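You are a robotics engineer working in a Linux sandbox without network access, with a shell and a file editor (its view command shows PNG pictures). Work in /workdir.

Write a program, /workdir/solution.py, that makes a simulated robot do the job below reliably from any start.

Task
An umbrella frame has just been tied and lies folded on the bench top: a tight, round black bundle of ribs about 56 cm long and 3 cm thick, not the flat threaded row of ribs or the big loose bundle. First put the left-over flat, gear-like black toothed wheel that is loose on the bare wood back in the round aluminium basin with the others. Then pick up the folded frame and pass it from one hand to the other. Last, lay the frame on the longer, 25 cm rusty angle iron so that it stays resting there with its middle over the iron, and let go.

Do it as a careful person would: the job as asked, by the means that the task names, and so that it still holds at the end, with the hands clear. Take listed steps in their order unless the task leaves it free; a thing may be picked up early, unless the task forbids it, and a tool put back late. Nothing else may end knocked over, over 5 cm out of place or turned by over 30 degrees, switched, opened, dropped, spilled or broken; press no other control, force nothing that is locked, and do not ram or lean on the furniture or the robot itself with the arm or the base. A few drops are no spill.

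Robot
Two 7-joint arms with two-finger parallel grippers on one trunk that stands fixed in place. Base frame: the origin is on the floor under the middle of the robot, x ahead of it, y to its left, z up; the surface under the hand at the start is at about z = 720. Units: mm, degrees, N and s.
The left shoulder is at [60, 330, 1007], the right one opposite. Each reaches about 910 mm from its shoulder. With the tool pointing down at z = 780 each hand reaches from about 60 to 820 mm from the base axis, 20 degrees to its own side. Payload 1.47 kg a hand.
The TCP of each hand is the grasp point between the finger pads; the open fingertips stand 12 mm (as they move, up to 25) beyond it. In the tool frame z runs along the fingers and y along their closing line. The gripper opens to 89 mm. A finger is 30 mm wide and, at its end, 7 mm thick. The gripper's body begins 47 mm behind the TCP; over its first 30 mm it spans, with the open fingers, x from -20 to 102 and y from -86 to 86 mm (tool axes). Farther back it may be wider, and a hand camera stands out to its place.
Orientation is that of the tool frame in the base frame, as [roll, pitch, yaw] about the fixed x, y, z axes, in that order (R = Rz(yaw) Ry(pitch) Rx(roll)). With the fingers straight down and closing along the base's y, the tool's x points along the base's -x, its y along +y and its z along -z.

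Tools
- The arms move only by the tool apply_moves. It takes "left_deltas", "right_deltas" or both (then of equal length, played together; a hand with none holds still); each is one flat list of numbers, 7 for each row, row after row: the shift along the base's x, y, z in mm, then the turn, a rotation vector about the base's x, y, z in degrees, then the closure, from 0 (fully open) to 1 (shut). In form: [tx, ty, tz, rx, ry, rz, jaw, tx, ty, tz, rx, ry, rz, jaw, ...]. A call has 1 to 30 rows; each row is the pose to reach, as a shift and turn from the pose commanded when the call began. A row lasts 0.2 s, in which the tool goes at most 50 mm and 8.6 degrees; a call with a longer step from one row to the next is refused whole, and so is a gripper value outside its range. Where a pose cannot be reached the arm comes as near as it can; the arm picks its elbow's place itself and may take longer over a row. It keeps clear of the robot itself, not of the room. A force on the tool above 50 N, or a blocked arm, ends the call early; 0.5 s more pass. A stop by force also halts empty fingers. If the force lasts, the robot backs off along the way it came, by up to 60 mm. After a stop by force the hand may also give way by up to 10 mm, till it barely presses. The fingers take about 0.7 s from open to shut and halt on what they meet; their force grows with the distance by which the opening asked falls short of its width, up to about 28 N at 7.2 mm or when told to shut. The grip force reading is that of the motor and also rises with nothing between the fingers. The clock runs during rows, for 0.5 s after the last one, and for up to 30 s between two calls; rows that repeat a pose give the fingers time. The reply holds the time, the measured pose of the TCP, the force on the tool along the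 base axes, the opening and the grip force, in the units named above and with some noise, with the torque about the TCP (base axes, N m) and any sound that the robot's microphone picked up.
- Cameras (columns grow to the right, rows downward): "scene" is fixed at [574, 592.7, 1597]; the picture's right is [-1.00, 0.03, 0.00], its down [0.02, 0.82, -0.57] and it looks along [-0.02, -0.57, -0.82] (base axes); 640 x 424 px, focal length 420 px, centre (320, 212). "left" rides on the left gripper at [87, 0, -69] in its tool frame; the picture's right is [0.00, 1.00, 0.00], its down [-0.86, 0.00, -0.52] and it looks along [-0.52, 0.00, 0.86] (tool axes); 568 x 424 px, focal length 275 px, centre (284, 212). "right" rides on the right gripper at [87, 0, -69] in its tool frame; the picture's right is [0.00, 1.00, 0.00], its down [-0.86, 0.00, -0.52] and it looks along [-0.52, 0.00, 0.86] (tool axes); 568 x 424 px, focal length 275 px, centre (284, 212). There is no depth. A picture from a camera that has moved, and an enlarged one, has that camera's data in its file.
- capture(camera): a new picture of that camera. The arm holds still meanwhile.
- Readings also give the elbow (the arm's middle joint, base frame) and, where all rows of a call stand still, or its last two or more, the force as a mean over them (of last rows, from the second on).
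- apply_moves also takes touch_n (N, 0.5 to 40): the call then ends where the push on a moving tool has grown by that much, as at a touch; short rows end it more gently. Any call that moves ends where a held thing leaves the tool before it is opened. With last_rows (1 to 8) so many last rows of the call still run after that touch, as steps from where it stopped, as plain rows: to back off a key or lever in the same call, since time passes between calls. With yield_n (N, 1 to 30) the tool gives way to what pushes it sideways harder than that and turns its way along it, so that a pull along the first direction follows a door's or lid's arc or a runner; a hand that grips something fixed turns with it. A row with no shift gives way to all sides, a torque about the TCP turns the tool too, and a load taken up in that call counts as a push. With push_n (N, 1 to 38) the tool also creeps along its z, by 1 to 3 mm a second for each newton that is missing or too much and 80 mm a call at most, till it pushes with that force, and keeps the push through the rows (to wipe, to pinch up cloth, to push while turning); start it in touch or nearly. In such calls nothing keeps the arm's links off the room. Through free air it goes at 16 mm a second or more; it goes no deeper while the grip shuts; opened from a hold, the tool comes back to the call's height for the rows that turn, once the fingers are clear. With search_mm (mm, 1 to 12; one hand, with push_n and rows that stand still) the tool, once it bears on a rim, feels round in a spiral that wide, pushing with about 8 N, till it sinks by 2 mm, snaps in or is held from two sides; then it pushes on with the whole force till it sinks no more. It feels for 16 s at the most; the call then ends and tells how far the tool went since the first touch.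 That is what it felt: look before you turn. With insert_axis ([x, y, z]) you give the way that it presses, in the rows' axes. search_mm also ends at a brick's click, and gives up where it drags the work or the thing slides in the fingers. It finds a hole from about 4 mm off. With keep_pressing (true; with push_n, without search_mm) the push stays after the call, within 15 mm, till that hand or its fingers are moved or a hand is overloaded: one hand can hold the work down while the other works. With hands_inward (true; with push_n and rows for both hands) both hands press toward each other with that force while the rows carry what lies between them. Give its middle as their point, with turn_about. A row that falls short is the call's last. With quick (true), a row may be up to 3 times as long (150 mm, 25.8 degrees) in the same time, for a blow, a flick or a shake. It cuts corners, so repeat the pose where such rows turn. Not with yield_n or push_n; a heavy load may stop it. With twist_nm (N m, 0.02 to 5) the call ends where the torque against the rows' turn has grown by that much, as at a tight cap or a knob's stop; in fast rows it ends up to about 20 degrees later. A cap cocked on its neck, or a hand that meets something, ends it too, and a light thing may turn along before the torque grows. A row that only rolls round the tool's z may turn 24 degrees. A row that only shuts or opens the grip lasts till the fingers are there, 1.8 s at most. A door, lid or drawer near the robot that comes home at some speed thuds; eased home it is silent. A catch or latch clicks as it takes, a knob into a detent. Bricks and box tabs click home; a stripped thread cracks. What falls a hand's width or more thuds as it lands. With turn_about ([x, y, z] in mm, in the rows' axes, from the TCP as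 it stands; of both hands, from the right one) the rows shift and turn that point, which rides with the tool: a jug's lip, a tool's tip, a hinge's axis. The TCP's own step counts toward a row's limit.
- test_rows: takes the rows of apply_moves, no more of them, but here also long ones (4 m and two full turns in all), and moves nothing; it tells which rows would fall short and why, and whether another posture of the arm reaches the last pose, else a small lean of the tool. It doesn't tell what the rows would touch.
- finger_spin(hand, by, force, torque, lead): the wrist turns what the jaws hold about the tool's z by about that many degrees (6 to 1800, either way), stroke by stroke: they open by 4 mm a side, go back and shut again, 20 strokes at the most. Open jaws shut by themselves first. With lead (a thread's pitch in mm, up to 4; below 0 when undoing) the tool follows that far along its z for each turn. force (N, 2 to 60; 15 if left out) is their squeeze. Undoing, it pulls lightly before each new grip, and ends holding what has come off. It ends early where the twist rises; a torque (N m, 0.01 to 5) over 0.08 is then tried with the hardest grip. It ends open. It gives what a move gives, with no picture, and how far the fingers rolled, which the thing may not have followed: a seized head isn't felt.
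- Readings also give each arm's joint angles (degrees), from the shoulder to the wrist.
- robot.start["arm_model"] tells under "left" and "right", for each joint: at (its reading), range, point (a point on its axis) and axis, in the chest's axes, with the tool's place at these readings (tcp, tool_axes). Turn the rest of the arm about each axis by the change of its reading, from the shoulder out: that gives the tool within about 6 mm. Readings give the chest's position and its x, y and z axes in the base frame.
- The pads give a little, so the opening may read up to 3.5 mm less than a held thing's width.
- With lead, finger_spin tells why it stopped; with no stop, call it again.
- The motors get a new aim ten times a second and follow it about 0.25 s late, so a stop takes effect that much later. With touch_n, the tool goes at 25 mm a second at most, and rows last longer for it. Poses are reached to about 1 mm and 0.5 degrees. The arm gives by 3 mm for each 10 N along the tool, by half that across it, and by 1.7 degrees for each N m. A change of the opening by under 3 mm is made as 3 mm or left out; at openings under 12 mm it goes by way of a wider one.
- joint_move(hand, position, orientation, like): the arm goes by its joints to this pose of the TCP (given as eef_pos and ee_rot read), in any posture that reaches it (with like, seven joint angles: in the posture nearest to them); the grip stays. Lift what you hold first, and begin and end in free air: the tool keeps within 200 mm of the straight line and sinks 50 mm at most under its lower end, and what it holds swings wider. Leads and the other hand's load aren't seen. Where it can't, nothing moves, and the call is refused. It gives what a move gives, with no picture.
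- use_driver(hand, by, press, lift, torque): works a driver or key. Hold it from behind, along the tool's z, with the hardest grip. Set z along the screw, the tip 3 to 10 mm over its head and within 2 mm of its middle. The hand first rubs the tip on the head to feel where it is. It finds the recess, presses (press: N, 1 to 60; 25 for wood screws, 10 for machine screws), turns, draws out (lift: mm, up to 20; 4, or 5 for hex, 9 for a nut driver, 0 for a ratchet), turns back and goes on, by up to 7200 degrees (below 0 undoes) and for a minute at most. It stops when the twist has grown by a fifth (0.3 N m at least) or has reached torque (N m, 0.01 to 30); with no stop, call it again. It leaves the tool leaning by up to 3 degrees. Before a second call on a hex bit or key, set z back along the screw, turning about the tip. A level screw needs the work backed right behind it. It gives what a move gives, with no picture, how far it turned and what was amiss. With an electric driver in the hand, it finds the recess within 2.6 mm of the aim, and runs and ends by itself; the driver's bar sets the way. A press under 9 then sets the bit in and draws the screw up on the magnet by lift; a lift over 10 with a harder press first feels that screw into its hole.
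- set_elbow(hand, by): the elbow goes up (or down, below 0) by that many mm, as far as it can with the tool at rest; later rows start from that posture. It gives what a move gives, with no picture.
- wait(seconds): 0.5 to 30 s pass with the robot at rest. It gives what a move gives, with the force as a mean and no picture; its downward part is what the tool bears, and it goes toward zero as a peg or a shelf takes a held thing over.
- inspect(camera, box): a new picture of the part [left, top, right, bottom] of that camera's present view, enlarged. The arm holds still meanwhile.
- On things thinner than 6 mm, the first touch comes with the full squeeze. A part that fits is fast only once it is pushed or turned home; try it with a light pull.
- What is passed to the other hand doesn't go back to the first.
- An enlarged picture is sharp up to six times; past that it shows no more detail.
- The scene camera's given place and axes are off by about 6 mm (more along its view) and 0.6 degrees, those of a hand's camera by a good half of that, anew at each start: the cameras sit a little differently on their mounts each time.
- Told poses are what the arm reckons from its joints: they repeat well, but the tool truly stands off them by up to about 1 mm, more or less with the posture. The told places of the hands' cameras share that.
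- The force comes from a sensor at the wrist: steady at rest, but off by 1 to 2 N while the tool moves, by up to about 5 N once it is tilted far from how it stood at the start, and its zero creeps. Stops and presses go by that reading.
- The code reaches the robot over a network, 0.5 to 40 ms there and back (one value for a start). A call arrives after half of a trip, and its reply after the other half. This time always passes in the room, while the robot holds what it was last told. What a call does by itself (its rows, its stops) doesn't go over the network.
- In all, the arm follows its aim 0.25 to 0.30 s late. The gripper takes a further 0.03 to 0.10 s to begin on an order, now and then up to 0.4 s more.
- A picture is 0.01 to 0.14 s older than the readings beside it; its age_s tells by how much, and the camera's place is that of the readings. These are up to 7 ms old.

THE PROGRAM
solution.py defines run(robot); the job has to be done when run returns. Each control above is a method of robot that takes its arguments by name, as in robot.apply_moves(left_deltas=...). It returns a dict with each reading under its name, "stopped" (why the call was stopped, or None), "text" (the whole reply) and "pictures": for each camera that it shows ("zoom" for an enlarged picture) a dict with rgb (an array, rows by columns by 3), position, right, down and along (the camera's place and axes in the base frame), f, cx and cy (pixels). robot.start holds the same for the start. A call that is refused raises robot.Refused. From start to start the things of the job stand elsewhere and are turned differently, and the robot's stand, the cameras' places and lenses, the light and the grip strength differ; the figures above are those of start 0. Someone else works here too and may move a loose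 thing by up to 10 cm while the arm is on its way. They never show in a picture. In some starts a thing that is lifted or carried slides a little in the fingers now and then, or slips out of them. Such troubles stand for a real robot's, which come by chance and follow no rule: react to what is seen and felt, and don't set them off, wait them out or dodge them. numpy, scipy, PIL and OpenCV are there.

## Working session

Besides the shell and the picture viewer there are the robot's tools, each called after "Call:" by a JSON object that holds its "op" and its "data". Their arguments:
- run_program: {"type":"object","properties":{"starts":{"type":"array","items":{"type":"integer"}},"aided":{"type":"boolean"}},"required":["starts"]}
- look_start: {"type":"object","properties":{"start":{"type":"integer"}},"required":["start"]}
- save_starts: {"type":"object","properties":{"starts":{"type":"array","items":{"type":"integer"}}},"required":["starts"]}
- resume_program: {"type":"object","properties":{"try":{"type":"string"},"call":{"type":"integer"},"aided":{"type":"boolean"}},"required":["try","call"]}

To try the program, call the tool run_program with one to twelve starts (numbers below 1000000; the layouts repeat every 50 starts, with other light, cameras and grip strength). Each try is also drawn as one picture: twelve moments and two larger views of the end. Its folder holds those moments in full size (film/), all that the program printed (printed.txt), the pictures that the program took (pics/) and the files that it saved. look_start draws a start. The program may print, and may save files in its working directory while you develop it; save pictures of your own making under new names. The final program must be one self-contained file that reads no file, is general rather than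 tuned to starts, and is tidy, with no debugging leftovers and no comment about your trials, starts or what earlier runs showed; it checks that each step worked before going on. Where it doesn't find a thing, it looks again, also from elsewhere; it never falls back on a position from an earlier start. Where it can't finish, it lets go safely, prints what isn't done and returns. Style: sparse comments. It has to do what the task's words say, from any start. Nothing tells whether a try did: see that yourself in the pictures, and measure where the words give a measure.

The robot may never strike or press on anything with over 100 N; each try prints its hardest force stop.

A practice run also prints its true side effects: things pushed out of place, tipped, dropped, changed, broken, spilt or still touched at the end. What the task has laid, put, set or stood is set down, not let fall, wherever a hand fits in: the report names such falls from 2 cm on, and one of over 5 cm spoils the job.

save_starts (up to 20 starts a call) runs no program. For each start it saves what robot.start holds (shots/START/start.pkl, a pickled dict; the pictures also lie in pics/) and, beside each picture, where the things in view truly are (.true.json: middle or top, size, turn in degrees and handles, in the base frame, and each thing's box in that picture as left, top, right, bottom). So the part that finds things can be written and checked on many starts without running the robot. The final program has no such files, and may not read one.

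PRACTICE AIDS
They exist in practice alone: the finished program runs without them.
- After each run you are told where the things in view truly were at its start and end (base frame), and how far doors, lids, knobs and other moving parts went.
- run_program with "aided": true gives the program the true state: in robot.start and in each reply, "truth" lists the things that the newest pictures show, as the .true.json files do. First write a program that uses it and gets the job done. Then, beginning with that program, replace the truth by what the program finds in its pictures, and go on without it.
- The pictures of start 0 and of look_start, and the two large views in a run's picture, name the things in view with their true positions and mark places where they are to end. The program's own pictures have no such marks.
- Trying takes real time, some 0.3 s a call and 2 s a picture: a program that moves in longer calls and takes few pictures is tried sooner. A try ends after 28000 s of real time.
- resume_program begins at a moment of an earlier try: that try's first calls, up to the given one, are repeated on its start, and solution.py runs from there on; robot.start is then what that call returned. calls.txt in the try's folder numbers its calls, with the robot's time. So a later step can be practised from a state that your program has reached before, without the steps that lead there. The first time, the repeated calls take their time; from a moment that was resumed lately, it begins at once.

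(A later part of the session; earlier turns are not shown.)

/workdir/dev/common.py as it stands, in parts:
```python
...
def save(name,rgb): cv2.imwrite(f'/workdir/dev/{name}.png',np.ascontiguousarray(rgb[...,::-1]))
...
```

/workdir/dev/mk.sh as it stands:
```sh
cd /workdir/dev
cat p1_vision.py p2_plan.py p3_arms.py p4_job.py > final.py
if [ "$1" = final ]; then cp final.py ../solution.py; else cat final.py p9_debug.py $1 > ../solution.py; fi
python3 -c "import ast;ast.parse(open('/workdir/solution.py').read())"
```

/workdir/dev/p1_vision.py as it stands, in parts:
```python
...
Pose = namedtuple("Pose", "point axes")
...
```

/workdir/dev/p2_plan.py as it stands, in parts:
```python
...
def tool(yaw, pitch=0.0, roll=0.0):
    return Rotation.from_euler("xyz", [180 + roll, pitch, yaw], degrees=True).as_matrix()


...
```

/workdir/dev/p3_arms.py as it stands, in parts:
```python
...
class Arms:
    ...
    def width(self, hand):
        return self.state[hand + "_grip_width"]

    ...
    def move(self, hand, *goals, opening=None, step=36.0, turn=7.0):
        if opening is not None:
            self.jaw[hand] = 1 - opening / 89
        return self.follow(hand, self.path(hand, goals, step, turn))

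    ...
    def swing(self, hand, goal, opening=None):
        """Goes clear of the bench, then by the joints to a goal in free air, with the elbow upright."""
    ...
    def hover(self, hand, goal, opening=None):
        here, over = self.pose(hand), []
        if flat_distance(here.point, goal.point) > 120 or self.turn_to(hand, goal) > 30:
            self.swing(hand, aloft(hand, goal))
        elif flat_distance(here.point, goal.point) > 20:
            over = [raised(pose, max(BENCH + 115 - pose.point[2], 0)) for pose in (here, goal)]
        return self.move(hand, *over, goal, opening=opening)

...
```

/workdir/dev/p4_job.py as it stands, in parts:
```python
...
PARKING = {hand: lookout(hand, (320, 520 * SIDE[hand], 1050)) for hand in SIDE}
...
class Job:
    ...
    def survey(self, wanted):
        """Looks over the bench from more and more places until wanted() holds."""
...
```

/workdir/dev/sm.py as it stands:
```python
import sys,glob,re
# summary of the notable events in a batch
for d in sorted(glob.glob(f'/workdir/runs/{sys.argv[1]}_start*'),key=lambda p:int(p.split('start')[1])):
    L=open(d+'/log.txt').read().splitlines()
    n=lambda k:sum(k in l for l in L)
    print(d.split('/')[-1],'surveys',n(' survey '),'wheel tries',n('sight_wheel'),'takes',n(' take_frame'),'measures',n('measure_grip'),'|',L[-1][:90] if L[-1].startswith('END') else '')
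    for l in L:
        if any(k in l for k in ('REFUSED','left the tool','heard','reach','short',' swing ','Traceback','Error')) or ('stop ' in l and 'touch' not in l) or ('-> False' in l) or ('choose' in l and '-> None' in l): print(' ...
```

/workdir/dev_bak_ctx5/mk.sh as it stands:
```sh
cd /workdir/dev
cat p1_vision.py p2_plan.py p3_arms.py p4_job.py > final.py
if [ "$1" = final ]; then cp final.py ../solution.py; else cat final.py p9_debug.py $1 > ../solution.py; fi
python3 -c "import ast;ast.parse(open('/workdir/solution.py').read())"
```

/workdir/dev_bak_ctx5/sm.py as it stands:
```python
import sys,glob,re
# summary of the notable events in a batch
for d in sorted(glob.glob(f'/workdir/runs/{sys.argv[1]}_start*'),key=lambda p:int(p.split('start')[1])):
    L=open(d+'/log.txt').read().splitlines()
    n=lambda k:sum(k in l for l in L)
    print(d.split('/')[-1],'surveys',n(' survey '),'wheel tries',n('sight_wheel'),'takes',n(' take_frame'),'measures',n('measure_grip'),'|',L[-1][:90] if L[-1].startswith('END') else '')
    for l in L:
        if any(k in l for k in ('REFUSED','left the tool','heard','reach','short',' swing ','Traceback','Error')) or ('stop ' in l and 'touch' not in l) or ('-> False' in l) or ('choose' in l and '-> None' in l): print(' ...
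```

Call:
{"op": "run_program", "data": {"starts": [153,158,164,169,172,177], "aided": true}}

```text
start 153: the program ran to its end; ended at 127 s after 76 calls; force stops 0; side effects: none; picture: runs/031_start153/film.png
truly, at the start (base frame, mm): fallen notch middle [548.0, -81.0, 726.0], turned -109.0 degrees; aluminium basin middle [600.0, 248.0, 750.0], turned -90.0 degrees; folded umbrella frame middle [440.0, -170.0, 733.0], turned -90.0 degrees; angle iron rest middle [544.0, -446.0, 734.0], turned -67.0 degrees; threaded umbrella rib middle [337.0, 172.0, 722.0], turned 95.0 degrees; threaded umbrella rib middle [332.0, 171.0, 722.0], turned 95.0 degrees; threaded umbrella rib middle [327.0, 171.0, 722.0], turned 95.0 degrees; threaded umbrella rib middle [322.0, 171.0, 722.0], turned 95.0 degrees; threaded umbrella rib middle [318.0, 170.0, 722.0], turned 95.0 degrees; threaded umbrella rib middle [313.0, 170.0, 722.0], turned 95.0 degrees; threaded umbrella rib middle [308.0, 169.0, 722.0], turned 95.0 degrees; threaded umbrella rib middle [303.0, 169.0, 722.0], turned 95.0 degrees; yellow long-shanked nippers middle [425.0, 326.0, 725.0], turned -107.0 degrees; stretcher middle [325.0, 315.0, 724.0], turned to -0.0 degrees (shut 0.0, open 165.0); stretcher middle [320.0, 315.0, 724.0], turned to -0.0 degrees (shut 0.0, open 165.0); stretcher middle [315.0, 315.0, 724.0], turned to -0.0 degrees (shut 0.0, open 165.0)
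truly, at the end (base frame, mm): fallen notch middle [521.0, 239.0, 780.0], turned -99.0 degrees; aluminium basin middle [600.0, 248.0, 750.0], turned -90.0 degrees; folded umbrella frame middle [531.0, -445.0, 760.0], turned -152.0 degrees; angle iron rest middle [544.0, -446.0, 734.0], turned -67.0 degrees; yellow long-shanked nippers middle [425.0, 326.0, 725.0], turned -107.0 degrees; threaded umbrella rib middle [337.0, 172.0, 722.0], turned 95.0 degrees; threaded umbrella rib middle [332.0, 171.0, 722.0], turned 95.0 degrees; handle of the yellow long-shanked nippers middle [395.0, 331.0, 725.0], turned to 15.0 degrees (shut 0.0, open 15.0); threaded umbrella rib middle [327.0, 171.0, 722.0], turned 95.0 degrees; threaded umbrella rib middle [322.0, 171.0, 722.0], turned 95.0 degrees; threaded umbrella rib middle [318.0, 170.0, 722.0], turned 95.0 degrees; threaded umbrella rib middle [313.0, 170.0, 722.0], turned 95.0 degrees; threaded umbrella rib middle [308.0, 169.0, 722.0], turned 95.0 degrees; threaded umbrella rib middle [303.0, 169.0, 722.0], turned 95.0 degrees
truly, parts that move: stretcher turns from 0 (shut) to 165 (open) degrees: -0 at the start, -0 to -0 on the way, -0 at the end; stretcher turns from 0 (shut) to 165 (open) degrees: -0 at the start, -0 to -0 on the way, -0 at the end; stretcher turns from 0 (shut) to 165 (open) degrees: -0 at the start, -0 to -0 on the way, -0 at the end; stretcher turns from 0 (shut) to 165 (open) degrees: -0 at the start, -0 to -0 on the way, -0 at the end; handle of the yellow long-shanked nippers turns from 0 (shut) to 15 (open) degrees: 15 at the start, 15 to 15 on the way, 15 at the end; stretcher turns from 0 (shut) to 165 (open) degrees: -0 at the start, -0 to -0 on the way, -0 at the end; spare end of the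 tie wire of the set turns from -130 (shut) to 130 (open) degrees: 0 at the start, 0 to 0 on the way, -0 at the end; spare end of the tie wire of the set turns from -130 (shut) to 130 (open) degrees: 0 at the start, 0 to 0 on the way, 0 at the end
END across -11.6 along -6.0 z 760 skew 5 tilt 6 wheel r 80 z 780

start 158: the program ran to its end; ended at 127 s after 73 calls; force stops 0; side effects: none; picture: runs/031_start158/film.png
truly, at the start (base frame, mm): fallen notch middle [822.0, 105.0, 726.0], turned -81.0 degrees; aluminium basin middle [650.0, 298.0, 750.0], turned -90.0 degrees; folded umbrella frame middle [490.0, -120.0, 733.0], turned -90.0 degrees; angle iron rest middle [642.0, -208.0, 734.0], turned 36.0 degrees; yellow long-shanked nippers middle [475.0, 376.0, 725.0], turned -107.0 degrees; threaded umbrella rib middle [387.0, 222.0, 722.0], turned 95.0 degrees; threaded umbrella rib middle [382.0, 221.0, 722.0], turned 95.0 degrees; handle of the yellow long-shanked nippers middle [445.0, 381.0, 725.0], turned to 15.0 degrees (shut 0.0, open 15.0); threaded umbrella rib middle [377.0, 221.0, 722.0], turned 95.0 degrees; threaded umbrella rib middle [372.0, 221.0, 722.0], turned 95.0 degrees; threaded umbrella rib middle [368.0, 220.0, 722.0], turned 95.0 degrees; threaded umbrella rib middle [363.0, 220.0, 722.0], turned 95.0 degrees; stretcher middle [375.0, 365.0, 724.0], turned to -0.0 degrees (shut 0.0, open 165.0); threaded umbrella rib middle [358.0, 219.0, 722.0], turned 95.0 degrees; stretcher middle [370.0, 365.0, 724.0], turned to -0.0 degrees (shut 0.0, open 165.0); threaded umbrella rib middle [353.0, 219.0, 722.0], turned 95.0 degrees
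truly, at the end (base frame, mm): fallen notch middle [639.0, 206.0, 775.0], turned -46.0 degrees; aluminium basin middle [650.0, 298.0, 750.0], turned -90.0 degrees; folded umbrella frame middle [638.0, -200.0, 760.0], turned -59.0 degrees; angle iron rest middle [642.0, -208.0, 734.0], turned 36.0 degrees; yellow long-shanked nippers middle [475.0, 376.0, 725.0], turned -107.0 degrees; handle of the yellow long-shanked nippers middle [445.0, 381.0, 725.0], turned to 15.0 degrees (shut 0.0, open 15.0)
truly, parts that move: handle of the yellow long-shanked nippers turns from 0 (shut) to 15 (open) degrees: 15 at the start, 15 to 15 on the way, 15 at the end; stretcher turns from 0 (shut) to 165 (open) degrees: -0 at the start, -0 to -0 on the way, -0 at the end; stretcher turns from 0 (shut) to 165 (open) degrees: -0 at the start, -0 to -0 on the way, -0 at the end; stretcher turns from 0 (shut) to 165 (open) degrees: -0 at the start, -0 to -0 on the way, -0 at the end; stretcher turns from 0 (shut) to 165 (open) degrees: -0 at the start, -0 to -0 on the way, -0 at the end; spare end of the tie wire of the set turns from -130 (shut) to 130 (open) degrees: 0 at the start, 0 to 0 on the way, -0 at the end; spare end of the tie wire of the set turns from -130 (shut) to 130 (open) degrees: 0 at the start, 0 to 0 on the way, -0 at the end; spare end of the tie wire of the set turns from -130 (shut) to 130 (open) degrees: 0 at the start, 0 to 0 on the way, 0 at the end
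END across 8.8 along 1.5 z 760 skew -5 tilt 6 wheel r 93 z 775

start 164: the program ran to its end; ended at 124 s after 73 calls; force stops 0; side effects: none; picture: runs/031_start164/film.png
truly, at the start (base frame, mm): fallen notch middle [784.0, -40.0, 726.0], turned 144.0 degrees; aluminium basin middle [650.0, 198.0, 750.0], turned -90.0 degrees; folded umbrella frame middle [490.0, -220.0, 733.0], turned -90.0 degrees; angle iron rest middle [660.0, -165.0, 734.0], turned -24.0 degrees; threaded umbrella rib middle [387.0, 122.0, 722.0], turned 95.0 degrees; threaded umbrella rib middle [382.0, 121.0, 722.0], turned 95.0 degrees; threaded umbrella rib middle [377.0, 121.0, 722.0], turned 95.0 degrees; threaded umbrella rib middle [372.0, 121.0, 722.0], turned 95.0 degrees; threaded umbrella rib middle [368.0, 120.0, 722.0], turned 95.0 degrees; threaded umbrella rib middle [363.0, 120.0, 722.0], turned 95.0 degrees; threaded umbrella rib middle [358.0, 119.0, 722.0], turned 95.0 degrees; threaded umbrella rib middle [353.0, 119.0, 722.0], turned 95.0 degrees; yellow long-shanked nippers middle [475.0, 276.0, 725.0], turned -107.0 degrees; handle of the yellow long-shanked nippers middle [445.0, 281.0, 725.0], turned to 15.0 degrees (shut 0.0, open 15.0); stretcher middle [375.0, 265.0, 724.0], turned to -0.0 degrees (shut 0.0, open 165.0); stretcher middle [370.0, 265.0, 724.0], turned to -0.0 degrees (shut 0.0, open 165.0)
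truly, at the end (base frame, mm): fallen notch middle [681.0, 132.0, 781.0], turned 142.0 degrees; aluminium basin middle [650.0, 198.0, 750.0], turned -90.0 degrees; folded umbrella frame middle [658.0, -178.0, 760.0], turned -120.0 degrees; angle iron rest middle [660.0, -165.0, 734.0], turned -24.0 degrees; yellow long-shanked nippers middle [475.0, 276.0, 725.0], turned -107.0 degrees; handle of the yellow long-shanked nippers middle [445.0, 281.0, 725.0], turned to 15.0 degrees (shut 0.0, open 15.0); threaded umbrella rib middle [387.0, 122.0, 722.0], turned 95.0 degrees; threaded umbrella rib middle [382.0, 121.0, 722.0], turned 95.0 degrees; threaded umbrella rib middle [377.0, 121.0, 722.0], turned 95.0 degrees; threaded umbrella rib middle [372.0, 121.0, 722.0], turned 95.0 degrees; threaded umbrella rib middle [368.0, 120.0, 722.0], turned 95.0 degrees; threaded umbrella rib middle [363.0, 120.0, 722.0], turned 95.0 degrees; threaded umbrella rib middle [358.0, 119.0, 722.0], turned 95.0 degrees; threaded umbrella rib middle [353.0, 119.0, 722.0], turned 95.0 degrees; stretcher middle [375.0, 265.0, 724.0], turned to -0.0 degrees (shut 0.0, open 165.0); stretcher middle [370.0, 265.0, 724.0], turned to -0.0 degrees (shut 0.0, open 165.0)
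truly, parts that move: handle of the yellow long-shanked nippers turns from 0 (shut) to 15 (open) degrees: 15 at the start, 15 to 15 on the way, 15 at the end; stretcher turns from 0 (shut) to 165 (open) degrees: -0 at the start, -0 to -0 on the way, -0 at the end; stretcher turns from 0 (shut) to 165 (open) degrees: -0 at the start, -0 to -0 on the way, -0 at the end; stretcher turns from 0 (shut) to 165 (open) degrees: -0 at the start, -0 to -0 on the way, -0 at the end; stretcher turns from 0 (shut) to 165 (open) degrees: -0 at the start, -0 to -0 on the way, -0 at the end; stretcher turns from 0 (shut) to 165 (open) degrees: -0 at the start, -0 to -0 on the way, -0 at the end; stretcher turns from 0 (shut) to 165 (open) degrees: -0 at the start, -0 to -0 on the way, -0 at the end; stretcher turns from 0 (shut) to 165 (open) degrees: -0 at the start, -0 to -0 on the way, -0 at the end
END across -12.7 along 3.5 z 760 skew -6 tilt 6 wheel r 73 z 781

start 169: the program ran to its end; ended at 137 s after 87 calls; force stops 0; side effects: none; picture: runs/031_start169/film.png
truly, at the start (base frame, mm): fallen notch middle [529.0, -46.0, 726.0], turned -138.0 degrees; aluminium basin middle [550.0, 248.0, 750.0], turned -90.0 degrees; folded umbrella frame middle [390.0, -170.0, 733.0], turned -90.0 degrees; angle iron rest middle [313.0, -248.0, 734.0], turned 99.0 degrees; threaded umbrella rib middle [287.0, 172.0, 722.0], turned 95.0 degrees; threaded umbrella rib middle [282.0, 171.0, 722.0], turned 95.0 degrees; threaded umbrella rib middle [277.0, 171.0, 722.0], turned 95.0 degrees; threaded umbrella rib middle [272.0, 171.0, 722.0], turned 95.0 degrees; yellow long-shanked nippers middle [375.0, 326.0, 725.0], turned -107.0 degrees; threaded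 umbrella rib middle [268.0, 170.0, 722.0], turned 95.0 degrees; threaded umbrella rib middle [263.0, 170.0, 722.0], turned 95.0 degrees; threaded umbrella rib middle [258.0, 169.0, 722.0], turned 95.0 degrees; threaded umbrella rib middle [253.0, 169.0, 722.0], turned 95.0 degrees; handle of the yellow long-shanked nippers middle [345.0, 331.0, 725.0], turned to 15.0 degrees (shut 0.0, open 15.0); stretcher middle [275.0, 315.0, 724.0], turned to -0.0 degrees (shut 0.0, open 165.0); stretcher middle [270.0, 315.0, 724.0], turned to -0.0 degrees (shut 0.0, open 165.0)
truly, at the end (base frame, mm): fallen notch middle [419.0, 220.0, 782.0], turned -90.0 degrees; aluminium basin middle [550.0, 248.0, 750.0], turned -90.0 degrees; folded umbrella frame middle [328.0, -266.0, 760.0], turned -135.0 degrees; angle iron rest middle [313.0, -248.0, 734.0], turned 99.0 degrees; yellow long-shanked nippers middle [375.0, 326.0, 725.0], turned -107.0 degrees; microfibre cloth middle [882.0, -282.0, 723.0], its own corners [[783.0, -179.0, 725.0], [778.0, -376.0, 723.0], [976.0, -382.0, 723.0], [981.0, -185.0, 724.0]], 100% lying open; handle of the yellow long-shanked nippers middle [345.0, 331.0, 725.0], turned to 15.0 degrees (shut 0.0, open 15.0); threaded umbrella rib middle [287.0, 172.0, 722.0], turned 95.0 degrees
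truly, parts that move: handle of the yellow long-shanked nippers turns from 0 (shut) to 15 (open) degrees: 15 at the start, 15 to 15 on the way, 15 at the end; stretcher turns from 0 (shut) to 165 (open) degrees: -0 at the start, -0 to -0 on the way, -0 at the end; stretcher turns from 0 (shut) to 165 (open) degrees: -0 at the start, -0 to -0 on the way, -0 at the end; stretcher turns from 0 (shut) to 165 (open) degrees: -0 at the start, -0 to -0 on the way, -0 at the end; spare end of the tie wire of the set turns from -130 (shut) to 130 (open) degrees: 0 at the start, 0 to 0 on the way, 0 at the end; tie wire of the set turns from -130 (shut) to 130 (open) degrees: -0 at the start, -0 to -0 on the way, -0 at the end; tie wire of the set turns from -130 (shut) to 130 (open) degrees: 0 at the start, 0 to 0 on the way, 0 at the end; stretcher turns from 0 (shut) to 165 (open) degrees: -0 at the start, -0 to -0 on the way, -0 at the end
END across -12.0 along -20.1 z 760 skew 36 tilt 7 wheel r 134 z 782

start 172: the program ran to its end; ended at 125 s after 74 calls; force stops 0; side effects: none; picture: runs/031_start172/film.png
truly, at the start (base frame, mm): fallen notch middle [519.0, -40.0, 726.0], turned 119.0 degrees; aluminium basin middle [550.0, 298.0, 750.0], turned -90.0 degrees; folded umbrella frame middle [390.0, -120.0, 733.0], turned -90.0 degrees; angle iron rest middle [702.0, -68.0, 734.0], turned -72.0 degrees; yellow long-shanked nippers middle [375.0, 376.0, 725.0], turned -107.0 degrees; threaded umbrella rib middle [287.0, 222.0, 722.0], turned 95.0 degrees; threaded umbrella rib middle [282.0, 222.0, 722.0], turned 95.0 degrees; threaded umbrella rib middle [277.0, 221.0, 722.0], turned 95.0 degrees; threaded umbrella rib middle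 [272.0, 221.0, 722.0], turned 95.0 degrees; threaded umbrella rib middle [267.0, 220.0, 722.0], turned 95.0 degrees; threaded umbrella rib middle [263.0, 220.0, 722.0], turned 95.0 degrees; handle of the yellow long-shanked nippers middle [344.0, 381.0, 725.0], turned to 15.0 degrees (shut 0.0, open 15.0); threaded umbrella rib middle [258.0, 219.0, 722.0], turned 95.0 degrees; threaded umbrella rib middle [253.0, 219.0, 722.0], turned 95.0 degrees; stretcher middle [275.0, 366.0, 724.0], turned to -0.0 degrees (shut 0.0, open 165.0); stretcher middle [270.0, 365.0, 724.0], turned to -0.0 degrees (shut 0.0, open 165.0)
truly, at the end (base frame, mm): fallen notch middle [473.0, 295.0, 780.0], turned 145.0 degrees; aluminium basin middle [550.0, 298.0, 750.0], turned -90.0 degrees; folded umbrella frame middle [695.0, -68.0, 760.0], turned -138.0 degrees; angle iron rest middle [702.0, -68.0, 734.0], turned -72.0 degrees; microfibre cloth middle [882.0, -232.0, 723.0], its own corners [[783.0, -128.0, 725.0], [778.0, -325.0, 723.0], [976.0, -332.0, 723.0], [982.0, -135.0, 724.0]], 100% lying open; yellow long-shanked nippers middle [375.0, 376.0, 725.0], turned -107.0 degrees
truly, parts that move: handle of the yellow long-shanked nippers turns from 0 (shut) to 15 (open) degrees: 15 at the start, 15 to 15 on the way, 15 at the end; stretcher turns from 0 (shut) to 165 (open) degrees: -0 at the start, -0 to -0 on the way, -0 at the end; stretcher turns from 0 (shut) to 165 (open) degrees: -0 at the start, -0 to -0 on the way, -0 at the end; stretcher turns from 0 (shut) to 165 (open) degrees: -0 at the start, -0 to -0 on the way, -0 at the end; stretcher turns from 0 (shut) to 165 (open) degrees: -0 at the start, -0 to -0 on the way, -0 at the end; spare end of the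 tie wire of the set turns from -130 (shut) to 130 (open) degrees: 0 at the start, 0 to 0 on the way, 0 at the end; spare end of the tie wire of the set turns from -130 (shut) to 130 (open) degrees: 0 at the start, 0 to 0 on the way, -0 at the end; spare end of the tie wire of the set turns from -130 (shut) to 130 (open) degrees: 0 at the start, 0 to 0 on the way, 0 at the end
END across -6.7 along -2.2 z 760 skew 24 tilt 6 wheel r 77 z 780

start 177: the program ran to its end; ended at 127 s after 74 calls; force stops 0; side effects: none; picture: runs/031_start177/film.png
truly, at the start (base frame, mm): fallen notch middle [644.0, -149.0, 726.0], turned 113.0 degrees; aluminium basin middle [550.0, 198.0, 750.0], turned -90.0 degrees; folded umbrella frame middle [390.0, -220.0, 733.0], turned -90.0 degrees; angle iron rest middle [607.0, -363.0, 734.0], turned -72.0 degrees; yellow long-shanked nippers middle [375.0, 276.0, 725.0], turned -107.0 degrees; threaded umbrella rib middle [287.0, 122.0, 722.0], turned 95.0 degrees; threaded umbrella rib middle [282.0, 121.0, 722.0], turned 95.0 degrees; threaded umbrella rib middle [277.0, 121.0, 722.0], turned 95.0 degrees; handle of the yellow long-shanked nippers middle [345.0, 281.0, 725.0], turned to 15.0 degrees (shut 0.0, open 15.0); threaded umbrella rib middle [272.0, 121.0, 722.0], turned 95.0 degrees; threaded umbrella rib middle [268.0, 120.0, 722.0], turned 95.0 degrees; threaded umbrella rib middle [263.0, 120.0, 722.0], turned 95.0 degrees; threaded umbrella rib middle [258.0, 119.0, 722.0], turned 95.0 degrees; threaded umbrella rib middle [253.0, 119.0, 722.0], turned 95.0 degrees; stretcher middle [275.0, 265.0, 724.0], turned to -0.0 degrees (shut 0.0, open 165.0); stretcher middle [270.0, 265.0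, 724.0], turned to -0.0 degrees (shut 0.0, open 165.0)
truly, at the end (base frame, mm): fallen notch middle [476.0, 173.0, 775.0], turned 2.0 degrees; aluminium basin middle [550.0, 198.0, 750.0], turned -90.0 degrees; folded umbrella frame middle [593.0, -366.0, 760.0], turned -157.0 degrees; angle iron rest middle [607.0, -363.0, 734.0], turned -72.0 degrees; handle of the yellow long-shanked nippers middle [345.0, 281.0, 725.0], turned to 15.0 degrees (shut 0.0, open 15.0); microfibre cloth middle [882.0, -332.0, 723.0], its own corners [[783.0, -229.0, 725.0], [778.0, -426.0, 723.0], [976.0, -432.0, 723.0], [981.0, -235.0, 724.0]], 100% lying open; grey-green phone middle [705.0, 435.0, 738.0], turned -79.0 degrees; threaded umbrella rib middle [287.0, 122.0, 722.0], turned 95.0 degrees
truly, parts that move: handle of the yellow long-shanked nippers turns from 0 (shut) to 15 (open) degrees: 15 at the start, 15 to 15 on the way, 15 at the end; stretcher turns from 0 (shut) to 165 (open) degrees: -0 at the start, -0 to -0 on the way, -0 at the end; stretcher turns from 0 (shut) to 165 (open) degrees: -0 at the start, -0 to -0 on the way, -0 at the end; stretcher turns from 0 (shut) to 165 (open) degrees: -0 at the start, -0 to -0 on the way, -0 at the end; stretcher turns from 0 (shut) to 165 (open) degrees: -0 at the start, -0 to -0 on the way, -0 at the end; stretcher turns from 0 (shut) to 165 (open) degrees: -0 at the start, -0 to -0 on the way, -0 at the end; stretcher turns from 0 (shut) to 165 (open) degrees: -0 at the start, -0 to -0 on the way, -0 at the end; stretcher turns from 0 (shut) to 165 (open) degrees: -0 at the start, -0 to -0 on the way, -0 at the end
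END across -14.2 along -1.5 z 760 skew 5 tilt 6 wheel r 78 z 775
```

```bash
cd /workdir && python3 dev/sm.py 031; grep -n -E "hollows|release|choose|stop" runs/031_start169/log.txt | head -20; ls runs/031_start169/ runs/031_start169/pics runs/031_start169/film
```

```text
031_start153 surveys 3 wheel tries 2 takes 1 measures 3 | END across -11.6 along -6.0 z 760 skew 5 tilt 6 wheel r 80 z 780
031_start158 surveys 3 wheel tries 1 takes 1 measures 3 | END across 8.8 along 1.5 z 760 skew -5 tilt 6 wheel r 93 z 775
031_start164 surveys 3 wheel tries 1 takes 1 measures 3 | END across -12.7 along 3.5 z 760 skew -6 tilt 6 wheel r 73 z 781
031_start169 surveys 3 wheel tries 3 takes 1 measures 3 | END across -12.0 along -20.1 z 760 skew 36 tilt 7 wheel r 134 z 782
031_start172 surveys 3 wheel tries 1 takes 1 measures 3 | END across -6.7 along -2.2 z 760 skew 24 tilt 6 wheel r 77 z 780
031_start177 surveys 3 wheel tries 1 takes 1 measures 3 | END across -14.2 along -1.5 z 760 skew 5 tilt 6 wheel r 78 z 775
2:#9 t15 choose (left) -> (0.00 Pose([532.7 -45.9 746.4] [180.   0. 180.])) 
6:#16 t25 choose (left) -> (0.00 Pose([533.8 -42.3 746.4] [180.   0. 180.])) 
9:#18 t26 choose (left) -> (0.00 Pose([442.  -53.7 746.4] [180.   0. 180.])) 
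14:#25 t35 choose (left fn) -> (0.00 Pose([556.  248.  799.9] [ 180.    0. -160.])) 
15:#30 t40 choose (left fn) -> (0.00 Pose([528.  252.  799.9] [ 180.    0. -160.])) 
16:hollows [538. 254. 780.] 219 ('49.2', ([-57.5, -17. ,  13.5])) median 51.8
17:#34 t44 choose (left) -> (49.15014 Pose([480.5 237.  799.9] [ 180.    0. -160.])) 
19:#40 t53 release (left) -> True [-47.2 -14.4 851.1]
22:#49 t62 choose (left) -> (0.00 Pose([395.9 -97.7 746.9] [180.  -0.  90.])) 
23:#49 t62 choose (right) -> (1.92 Pose([ 600. -350. 1080.] [180.   0. -42.])) 
28:#58 t86 choose (right) -> (1.73 Pose([ 550. -400. 1080.] [-180.   20.  -56.])) 
33:#67 t100 choose (right fn) -> (3.35 Pose([ 277.  -311.5  769.4] [-180.   -6. -136.]) (-25 35 1) -1 0) 
34:#67 t100 choose (left) -> (0.34 Pose([ 300.  100. 1080.] [180.  20.  94.])) 
38:   #74 stop touch [300.1, 100.1, 1080.1] [278.9, -312.5, 777.6] 88.9 25.7
runs/031_start169/:
calls.txt
film
film.png
log.txt
pics
printed.txt
solution.py

runs/031_start169/film:
00_0s.png
01_15s.png
02_26s.png
03_39s.png
04_51s.png
05_62s.png
06_71s.png
07_84s.png
08_96s.png
09_110s.png
10_125s.png
11_137s.png

runs/031_start169/pics:
000_left.json
000_left.png
000_right.json
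000_right.png
000_scene.json
000_scene.png
003_left.json
003_left.png
004_right.json
004_right.png
008_left.json
008_left.png
009_right.json
009_right.png
014_left.json
014_left.png
022_left.json
022_left.png
024_left.json
024_left.png
033_left.json
033_left.png
035_left.json
035_left.png
038_left.json
038_left.png
040_left.json
040_left.png
053_left.json
053_left.png
054_right.json
054_right.png
058_left.json
058_left.png
059_right.json
059_right.png
065_left.json
065_left.png
066_right.json
066_right.png
073_right.json
073_right.png
089_left.json
089_left.png
092_left.json
092_left.png
102_left.json
102_left.png
103_right.json
103_right.png
106_left.json
106_left.png
107_right.json
107_right.png
```

View /workdir/runs/031_start169/film.png

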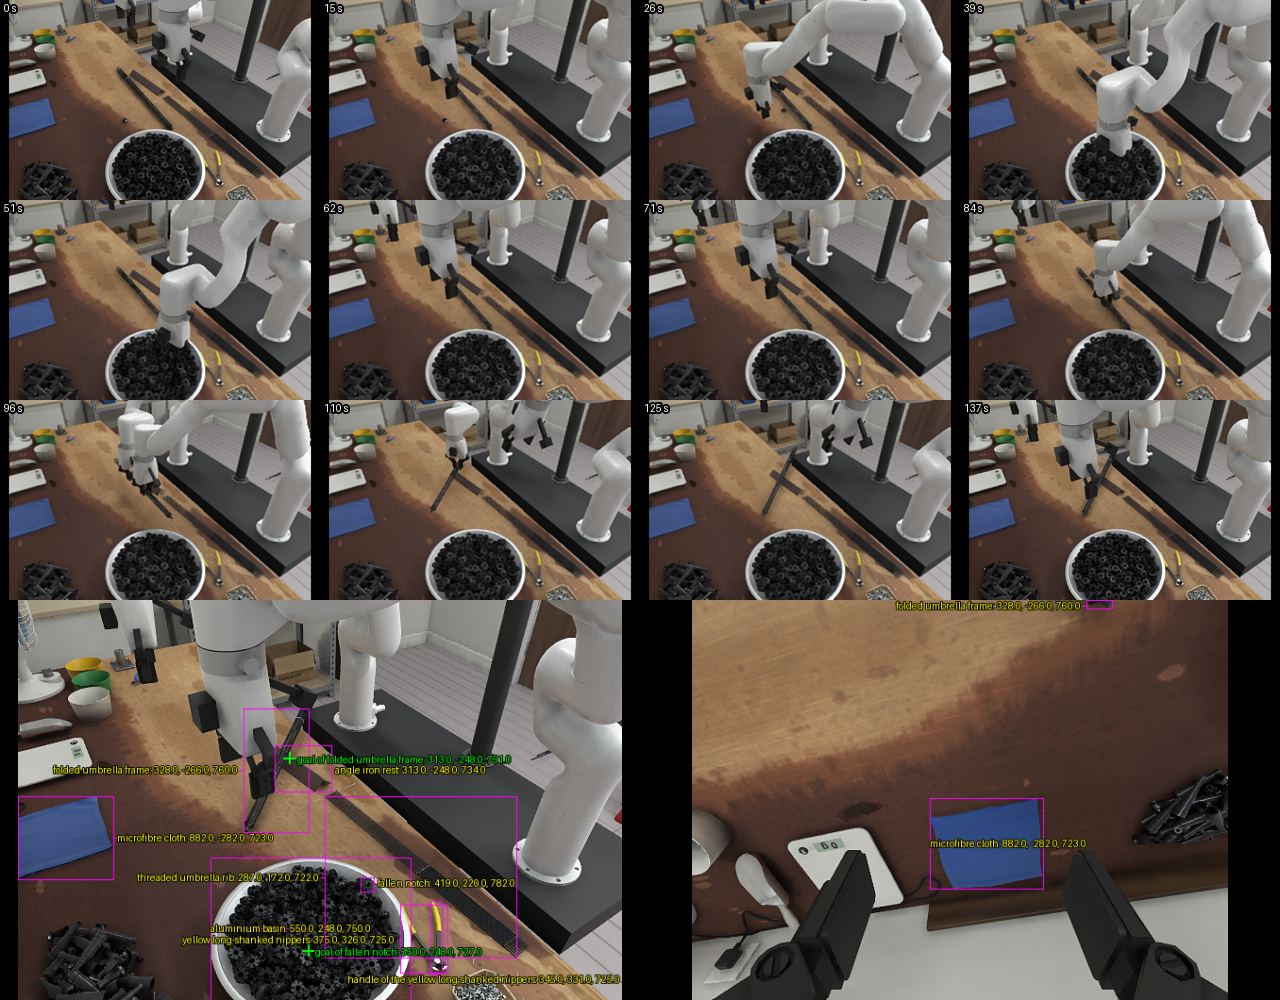

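```bash
cd /workdir && sed -n 1,24p runs/031_start169/log.txt | cut -c1-260; sed -n 20,48p runs/031_start169/calls.txt | cut -c1-200; python3 - <<'EOF'
from PIL import Image
d='/workdir/runs/031_start169/pics/'
ims=[Image.open(d+n+'_left.png') for n in ('033','035','038','040')]
W=Image.new('RGB',(568*2,424*2))
for i,im in enumerate(ims): W.paste(im,(568*(i%2),424*(i//2)))
W.save('/workdir/dev/v169.png')
EOF
```

```text
#8 t9 survey (fn) -> True (wheel [532.7 -45.9 726.5] basin [556. 248. 780.] frame Rod([ 395.7 -167.6  733.1] y90.0 e0.0) iron Rod([ 316.8 -244.5  748. ] y99.4 e0.0) front 212.00)
#9 t15 choose (left) -> (0.00 Pose([532.7 -45.9 746.4] [180.   0. 180.])) 
#11 t19 hover (left Pose([532.7 -45.9 791.4] [180.   0. 180.]) 46.00) -> True [  37.   38.    2.   94.   -1.   48. -141.]
#12 t19 sight_wheel (left) -> True (([533.8, -42.3, 726.5]), [529.0, -46.0, 726.0])
#15 t24 set_fingers (left 0) -> None 0.0
#16 t25 choose (left) -> (0.00 Pose([533.8 -42.3 746.4] [180.   0. 180.])) 
#17 t26 hover (left Pose([533.8 -42.3 791.4] [180.   0. 180.]) 46.00) -> True [  37.   37.    1.   94.   -1.   48. -142.]
#18 t26 sight_wheel (left) -> True (([442. , -53.7, 726.5]), [431.0, -59.0, 726.0])
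#18 t26 choose (left) -> (0.00 Pose([442.  -53.7 746.4] [180.   0. 180.])) 
#19 t29 hover (left Pose([442.  -53.7 791.4] [180.   0. 180.]) 46.00) -> True [  43.   27.    2.  111.   -2.   42. -134.]
#20 t29 sight_wheel (left) -> True (([436.8, -54.9, 726.5]), [431.0, -59.0, 726.0])
#23 t34 set_fingers (left 0) -> None 24.2
#24 t35 take_wheel (left) -> True 
#25 t35 choose (left fn) -> (0.00 Pose([556.  248.  799.9] [ 180.    0. -160.])) 
#30 t40 choose (left fn) -> (0.00 Pose([528.  252.  799.9] [ 180.    0. -160.])) 
hollows [538. 254. 780.] 219 ('49.2', ([-57.5, -17. ,  13.5])) median 51.8
#34 t44 choose (left) -> (49.15014 Pose([480.5 237.  799.9] [ 180.    0. -160.])) 
#37 t50 set_fingers (left 34) -> None 33.9
#40 t53 release (left) -> True [-47.2 -14.4 851.1]
#40 t53 set_wheel_down (left) -> True 
#49 t62 survey (fn) -> True (wheel None basin [556. 248. 780.] frame Rod([ 395.8 -167.7  733. ] y90.0 e0.0) iron Rod([ 316.4 -244.1  748. ] y99.5 e0.0) front 212.00)
#49 t62 choose (left) -> (0.00 Pose([395.9 -97.7 746.9] [180.  -0.  90.])) 
#49 t62 choose (right) -> (1.92 Pose([ 600. -350. 1080.] [180.   0. -42.])) 
#52 t79 hover (left Pose([395.9 -97.7 791.9] [180.  -0.  90.]) 48.00) -> True [ 52.  28.  -0. 111.   1.  42. 141.]
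20 29.2 s capture
21 30.3 s apply_moves
22 32.0 s apply_moves
23 33.6 s apply_moves
24 34.7 s apply_moves
25 34.8 s test_rows
26 39.1 s apply_moves
27 39.1 s capture
28 40.3 s apply_moves
29 40.3 s capture
30 40.4 s test_rows
31 42.3 s apply_moves
32 42.3 s capture
33 43.7 s apply_moves
34 43.7 s capture
35 45.4 s apply_moves
36 48.4 s apply_moves
37 49.7 s apply_moves
38 50.6 s apply_moves
39 51.5 s apply_moves
40 53.1 s apply_moves
41 54.2 s apply_moves
42 55.8 s joint_move
43 57.2 s joint_move
44 57.2 s capture
45 57.2 s capture
46 59.4 s joint_move
47 61.8 s joint_move
48 61.8 s capture
```

View /workdir/dev/v169.png

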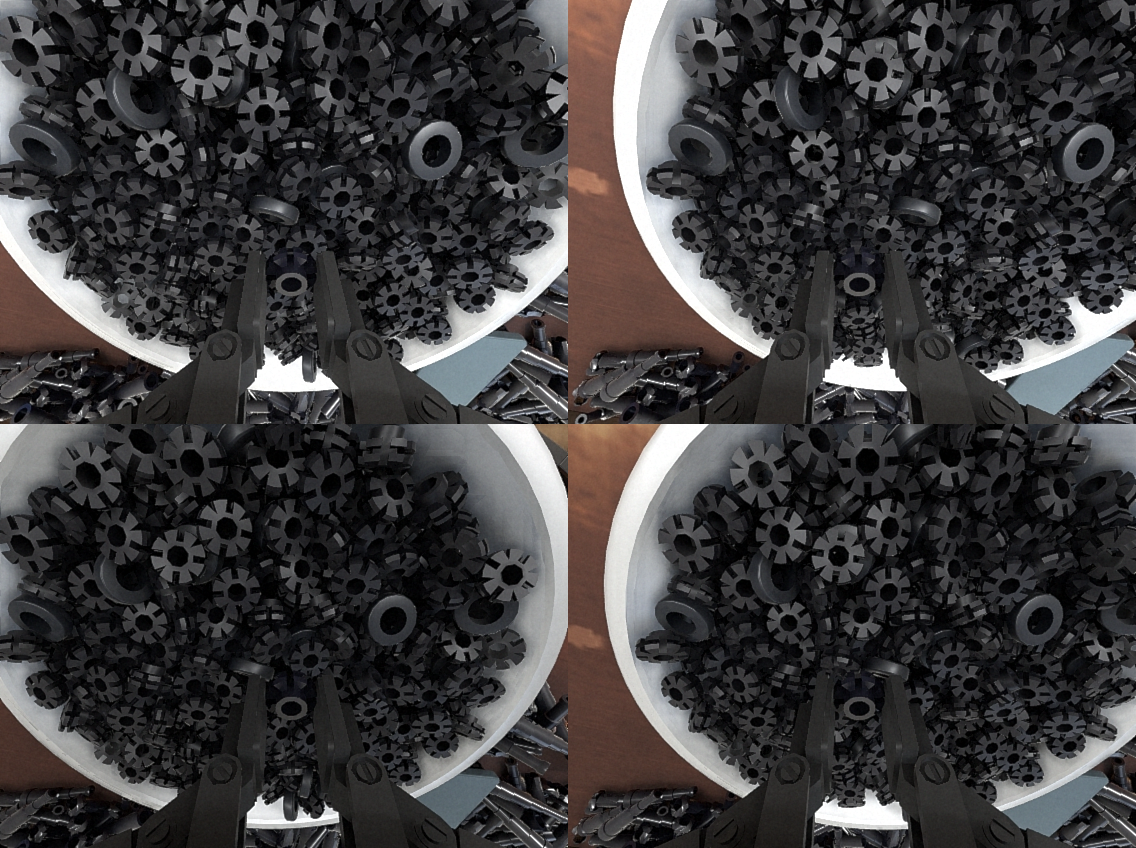

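```bash
cd /workdir && cat runs/031_start169/pics/053_left.json | head -c 600; echo; for d in runs/02[3-9]_start* runs/03*_start*; do [ -f $d/log.txt ] && echo "$(basename $d) $(grep ' release ' $d/log.txt | head -1 | sed 's/.*-> //') $(grep -c 'stop touch' $d/log.txt) $(tail -1 $d/log.txt | sed 's/.*wheel/wheel/' | cut -c1-40) $(grep hollows $d/log.txt | tail -1)"; done
```

```text
{"position": [273.6, 80.2, 1169.3], "right": [-0.0014, 1.0, 0.0018], "down": [0.8569, 0.0003, 0.5155], "along": [0.5155, 0.0024, -0.8569], "f": 275.4, "cx": 284.0, "cy": 212.0, "age_s": 0.126}
023_start11  3 wheel r 448 z 752 
023_start12  0 wheel r 115 z 777 
023_start14  2 wheel r 98 z 779 
023_start15  1 wheel r 78 z 777 
023_start16  2 wheel r 86 z 774 
023_start17  2 wheel r 77 z 778 
023_start18  2 wheel r 92 z 777 
023_start58  1 wheel r 74 z 784 
024_start12  0 wheel r 130 z 779 
025_start11 True [-14.8 -96.8 851.7] 1 wheel r 100 z 776 hollows [648. 248. 780.] 237 ('53.7', ([ -8. , -93.5,  13.5])) median 58.5
025_start12 True [-63.7 -27.9 851.3] 1 wheel r 72 z 779 hollows [598. 254. 780.] 210 ('54.9', ([-66.5, -26. ,  13.5])) median 57.8
025_start20 True [-15.1 -57.6 850.9] 1 wheel r 59 z 780 hollows [602. 300. 780.] 221 ('53.3', ([-17. , -57.5,  13.5])) median 57.0
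025_start21 True [-79.9  -4.8 852.6] 1 wheel r 81 z 774 hollows [654. 250. 780.] 241 ('57.7', ([-75.5,  -3.5,  13.5])) median 60.1
025_start23 True [-73.6 -19.4 852.6] 1 wheel r 76 z 777 hollows [552. 192. 780.] 174 ('59.6', ([-71. , -17. ,  13.5])) median 63.1
025_start24 True [-84.9 -16.9 852.4] 1 wheel r 82 z 781 hollows [598. 202. 780.] 86 ('60.3', ([-80. , -17. ,  13.5])) median 63.3
025_start26 True [-12.5 -80.  850.4] 1 wheel r 85 z 775 hollows [592. 204. 780.] 222 ('52.0', ([ -8. , -80. ,  13.5])) median 56.3
025_start58 True [-32.8 -82.9 848.4] 1 wheel r 95 z 775 hollows [650. 298. 780.] 250 ('56.4', ([ -8. , -93.5,  13.5])) median 60.0
026_start27 True [-88.9   1.  850.7] 1 wheel r 106 z 776 hollows [552. 196. 780.] 207 ('53.7', ([-93.5,   1. ,  13.5])) median 56.2
026_start28 True [ -9.6 -88.9 851.7] 1 wheel r 90 z 775 hollows [546. 252. 780.] 223 ('52.0', ([ -8. , -89. ,  13.5])) median 56.1
026_start29 True [-17.8 -96.  851.7] 2 wheel r 95 z 778 hollows [646. 248. 780.] 248 ('52.3', ([ -8. , -93.5,  13.5])) median 56.3
026_start64 True [  0.5 -97.3 850.9] 1 wheel r 94 z 779 hollows [648. 198. 780.] 441 ('55.9', ([28. ,  5.5, 13.5])) median 59.4
026_start70 True [-76.4 -15.3 852.1] 1 wheel r 76 z 780 hollows [594. 300. 780.] 231 ('57.6', ([-66.5,  -8. ,  13.5])) median 61.2
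026_start73 True [-68.5 -13.7 850.4] 3 wheel r 78 z 777 hollows [546. 190. 780.] 235 ('56.5', ([-71. , -12.5,  13.5])) median 60.5
029_start101 True [-77.3 -21.9 850.4] 1 wheel r 80 z 775 hollows [554. 248. 780.] 101 ('58.5', ([-71. ,  -3.5,  13.5])) median 60.3
029_start104 True [-66.2  -9.9 851.2] 1 wheel r 67 z 776 hollows [600. 246. 780.] 219 ('55.1', ([-66.5, -12.5,  13.5])) median 58.7
029_start109 True [ -8.7 -91.1 851.2] 1 wheel r 92 z 779 hollows [544. 202. 780.] 233 ('53.5', ([ -8. , -89. ,  13.5])) median 58.0
029_start113 True [-66.8 -10.7 851. ] 1 wheel r 74 z 777 hollows [600. 294. 780.] 220 ('52.0', ([-66.5, -12.5,  13.5])) median 56.4
029_start123 True [-68.4 -10.1 851.5] 1 wheel r 82 z 780 hollows [542. 202. 780.] 216 ('55.9', ([-71. ,  -8. ,  13.5])) median 58.9
030_start100 True [-66.3 -42.  851.6] 1 wheel r 74 z 776 hollows [647.7 290.5 780. ] 158 ('60.5', ([-66.5, -44. ,  13.5])) median 62.8
030_start102  1 wheel r 105 z 781 
030_start105 True [-82.1 -14.7 851.3] 1 wheel r 83 z 780 hollows [602.7 252.2 780. ] 192 ('60.1', ([-80. , -12.5,  13.5])) median 62.8
030_start107  1 wheel r 108 z 781 
030_start115  1 wheel r 105 z 781 
030_start119  1 wheel r 134 z 726 
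031_start153 True [-74.7  -6.7 850.4] 1 wheel r 80 z 780 hollows [588. 240. 780.] 241 ('49.5', ([-71. ,  -3.5,  13.5])) median 52.0
031_start158 True [ -32.6 -104.9  847.3] 1 wheel r 93 z 775 hollows [644. 294. 780.] 267 ('48.7', ([ -3.5, -89. ,  13.5])) median 52.1
031_start164 True [  7.9 -82.  849.6] 1 wheel r 73 z 781 hollows [650. 200. 780.] 439 ('56.8', ([-44. ,  73. ,  13.5])) median 60.4
031_start169 True [-47.2 -14.4 851.1] 1 wheel r 134 z 782 hollows [538. 254. 780.] 219 ('49.2', ([-57.5, -17. ,  13.5])) median 51.8
031_start172 True [-73.2  -3.5 851.3] 1 wheel r 77 z 780 hollows [542. 296. 780.] 225 ('51.0', ([-71. ,  -3.5,  13.5])) median 54.8
031_start177 True [-70.8 -13.9 851.5] 1 wheel r 78 z 775 hollows [544. 194. 780.] 193 ('58.4', ([-75.5, -12.5,  13.5])) median 60.7
```

```bash
cd /workdir/dev
cat > e_heap.py <<'EOF'


def run(robot):
    import pickle
    job = Job(robot)
    arms, bench = job.arms, job.bench
    job.survey(lambda: True)
    b = bench.basin
    arms.swing("right", PARKING["right"])
    pics = []
    first = True
    for dx, ys in ((-20, (-90, -45, 0, 45, 90)), (40, (90, 45, 0, -45, -90)), (100, (-60, -20, 20, 60))):
        for dy in ys:
            pose = Pose(np.array([b[0] + dx, b[1] + dy, 850.0]), tool(180))
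            if first:
                arms.hover("left", pose, 89); first = False
            else:
                arms.move("left", pose)
            robot.wait(seconds=0.5)
            r = robot.capture(camera="left")
            pics.append((r["pictures"]["left"], tuple(arms.pose("left")), arms.width("left")))
    truth = [t for t in r.get("truth", [])]
    pickle.dump((b, pics, truth, arms.wood["left"]), open("heap.pkl", "wb"))
    print([t["name"] for t in truth])
EOF
sh mk.sh e_heap.py
```

```text
(no output)
```

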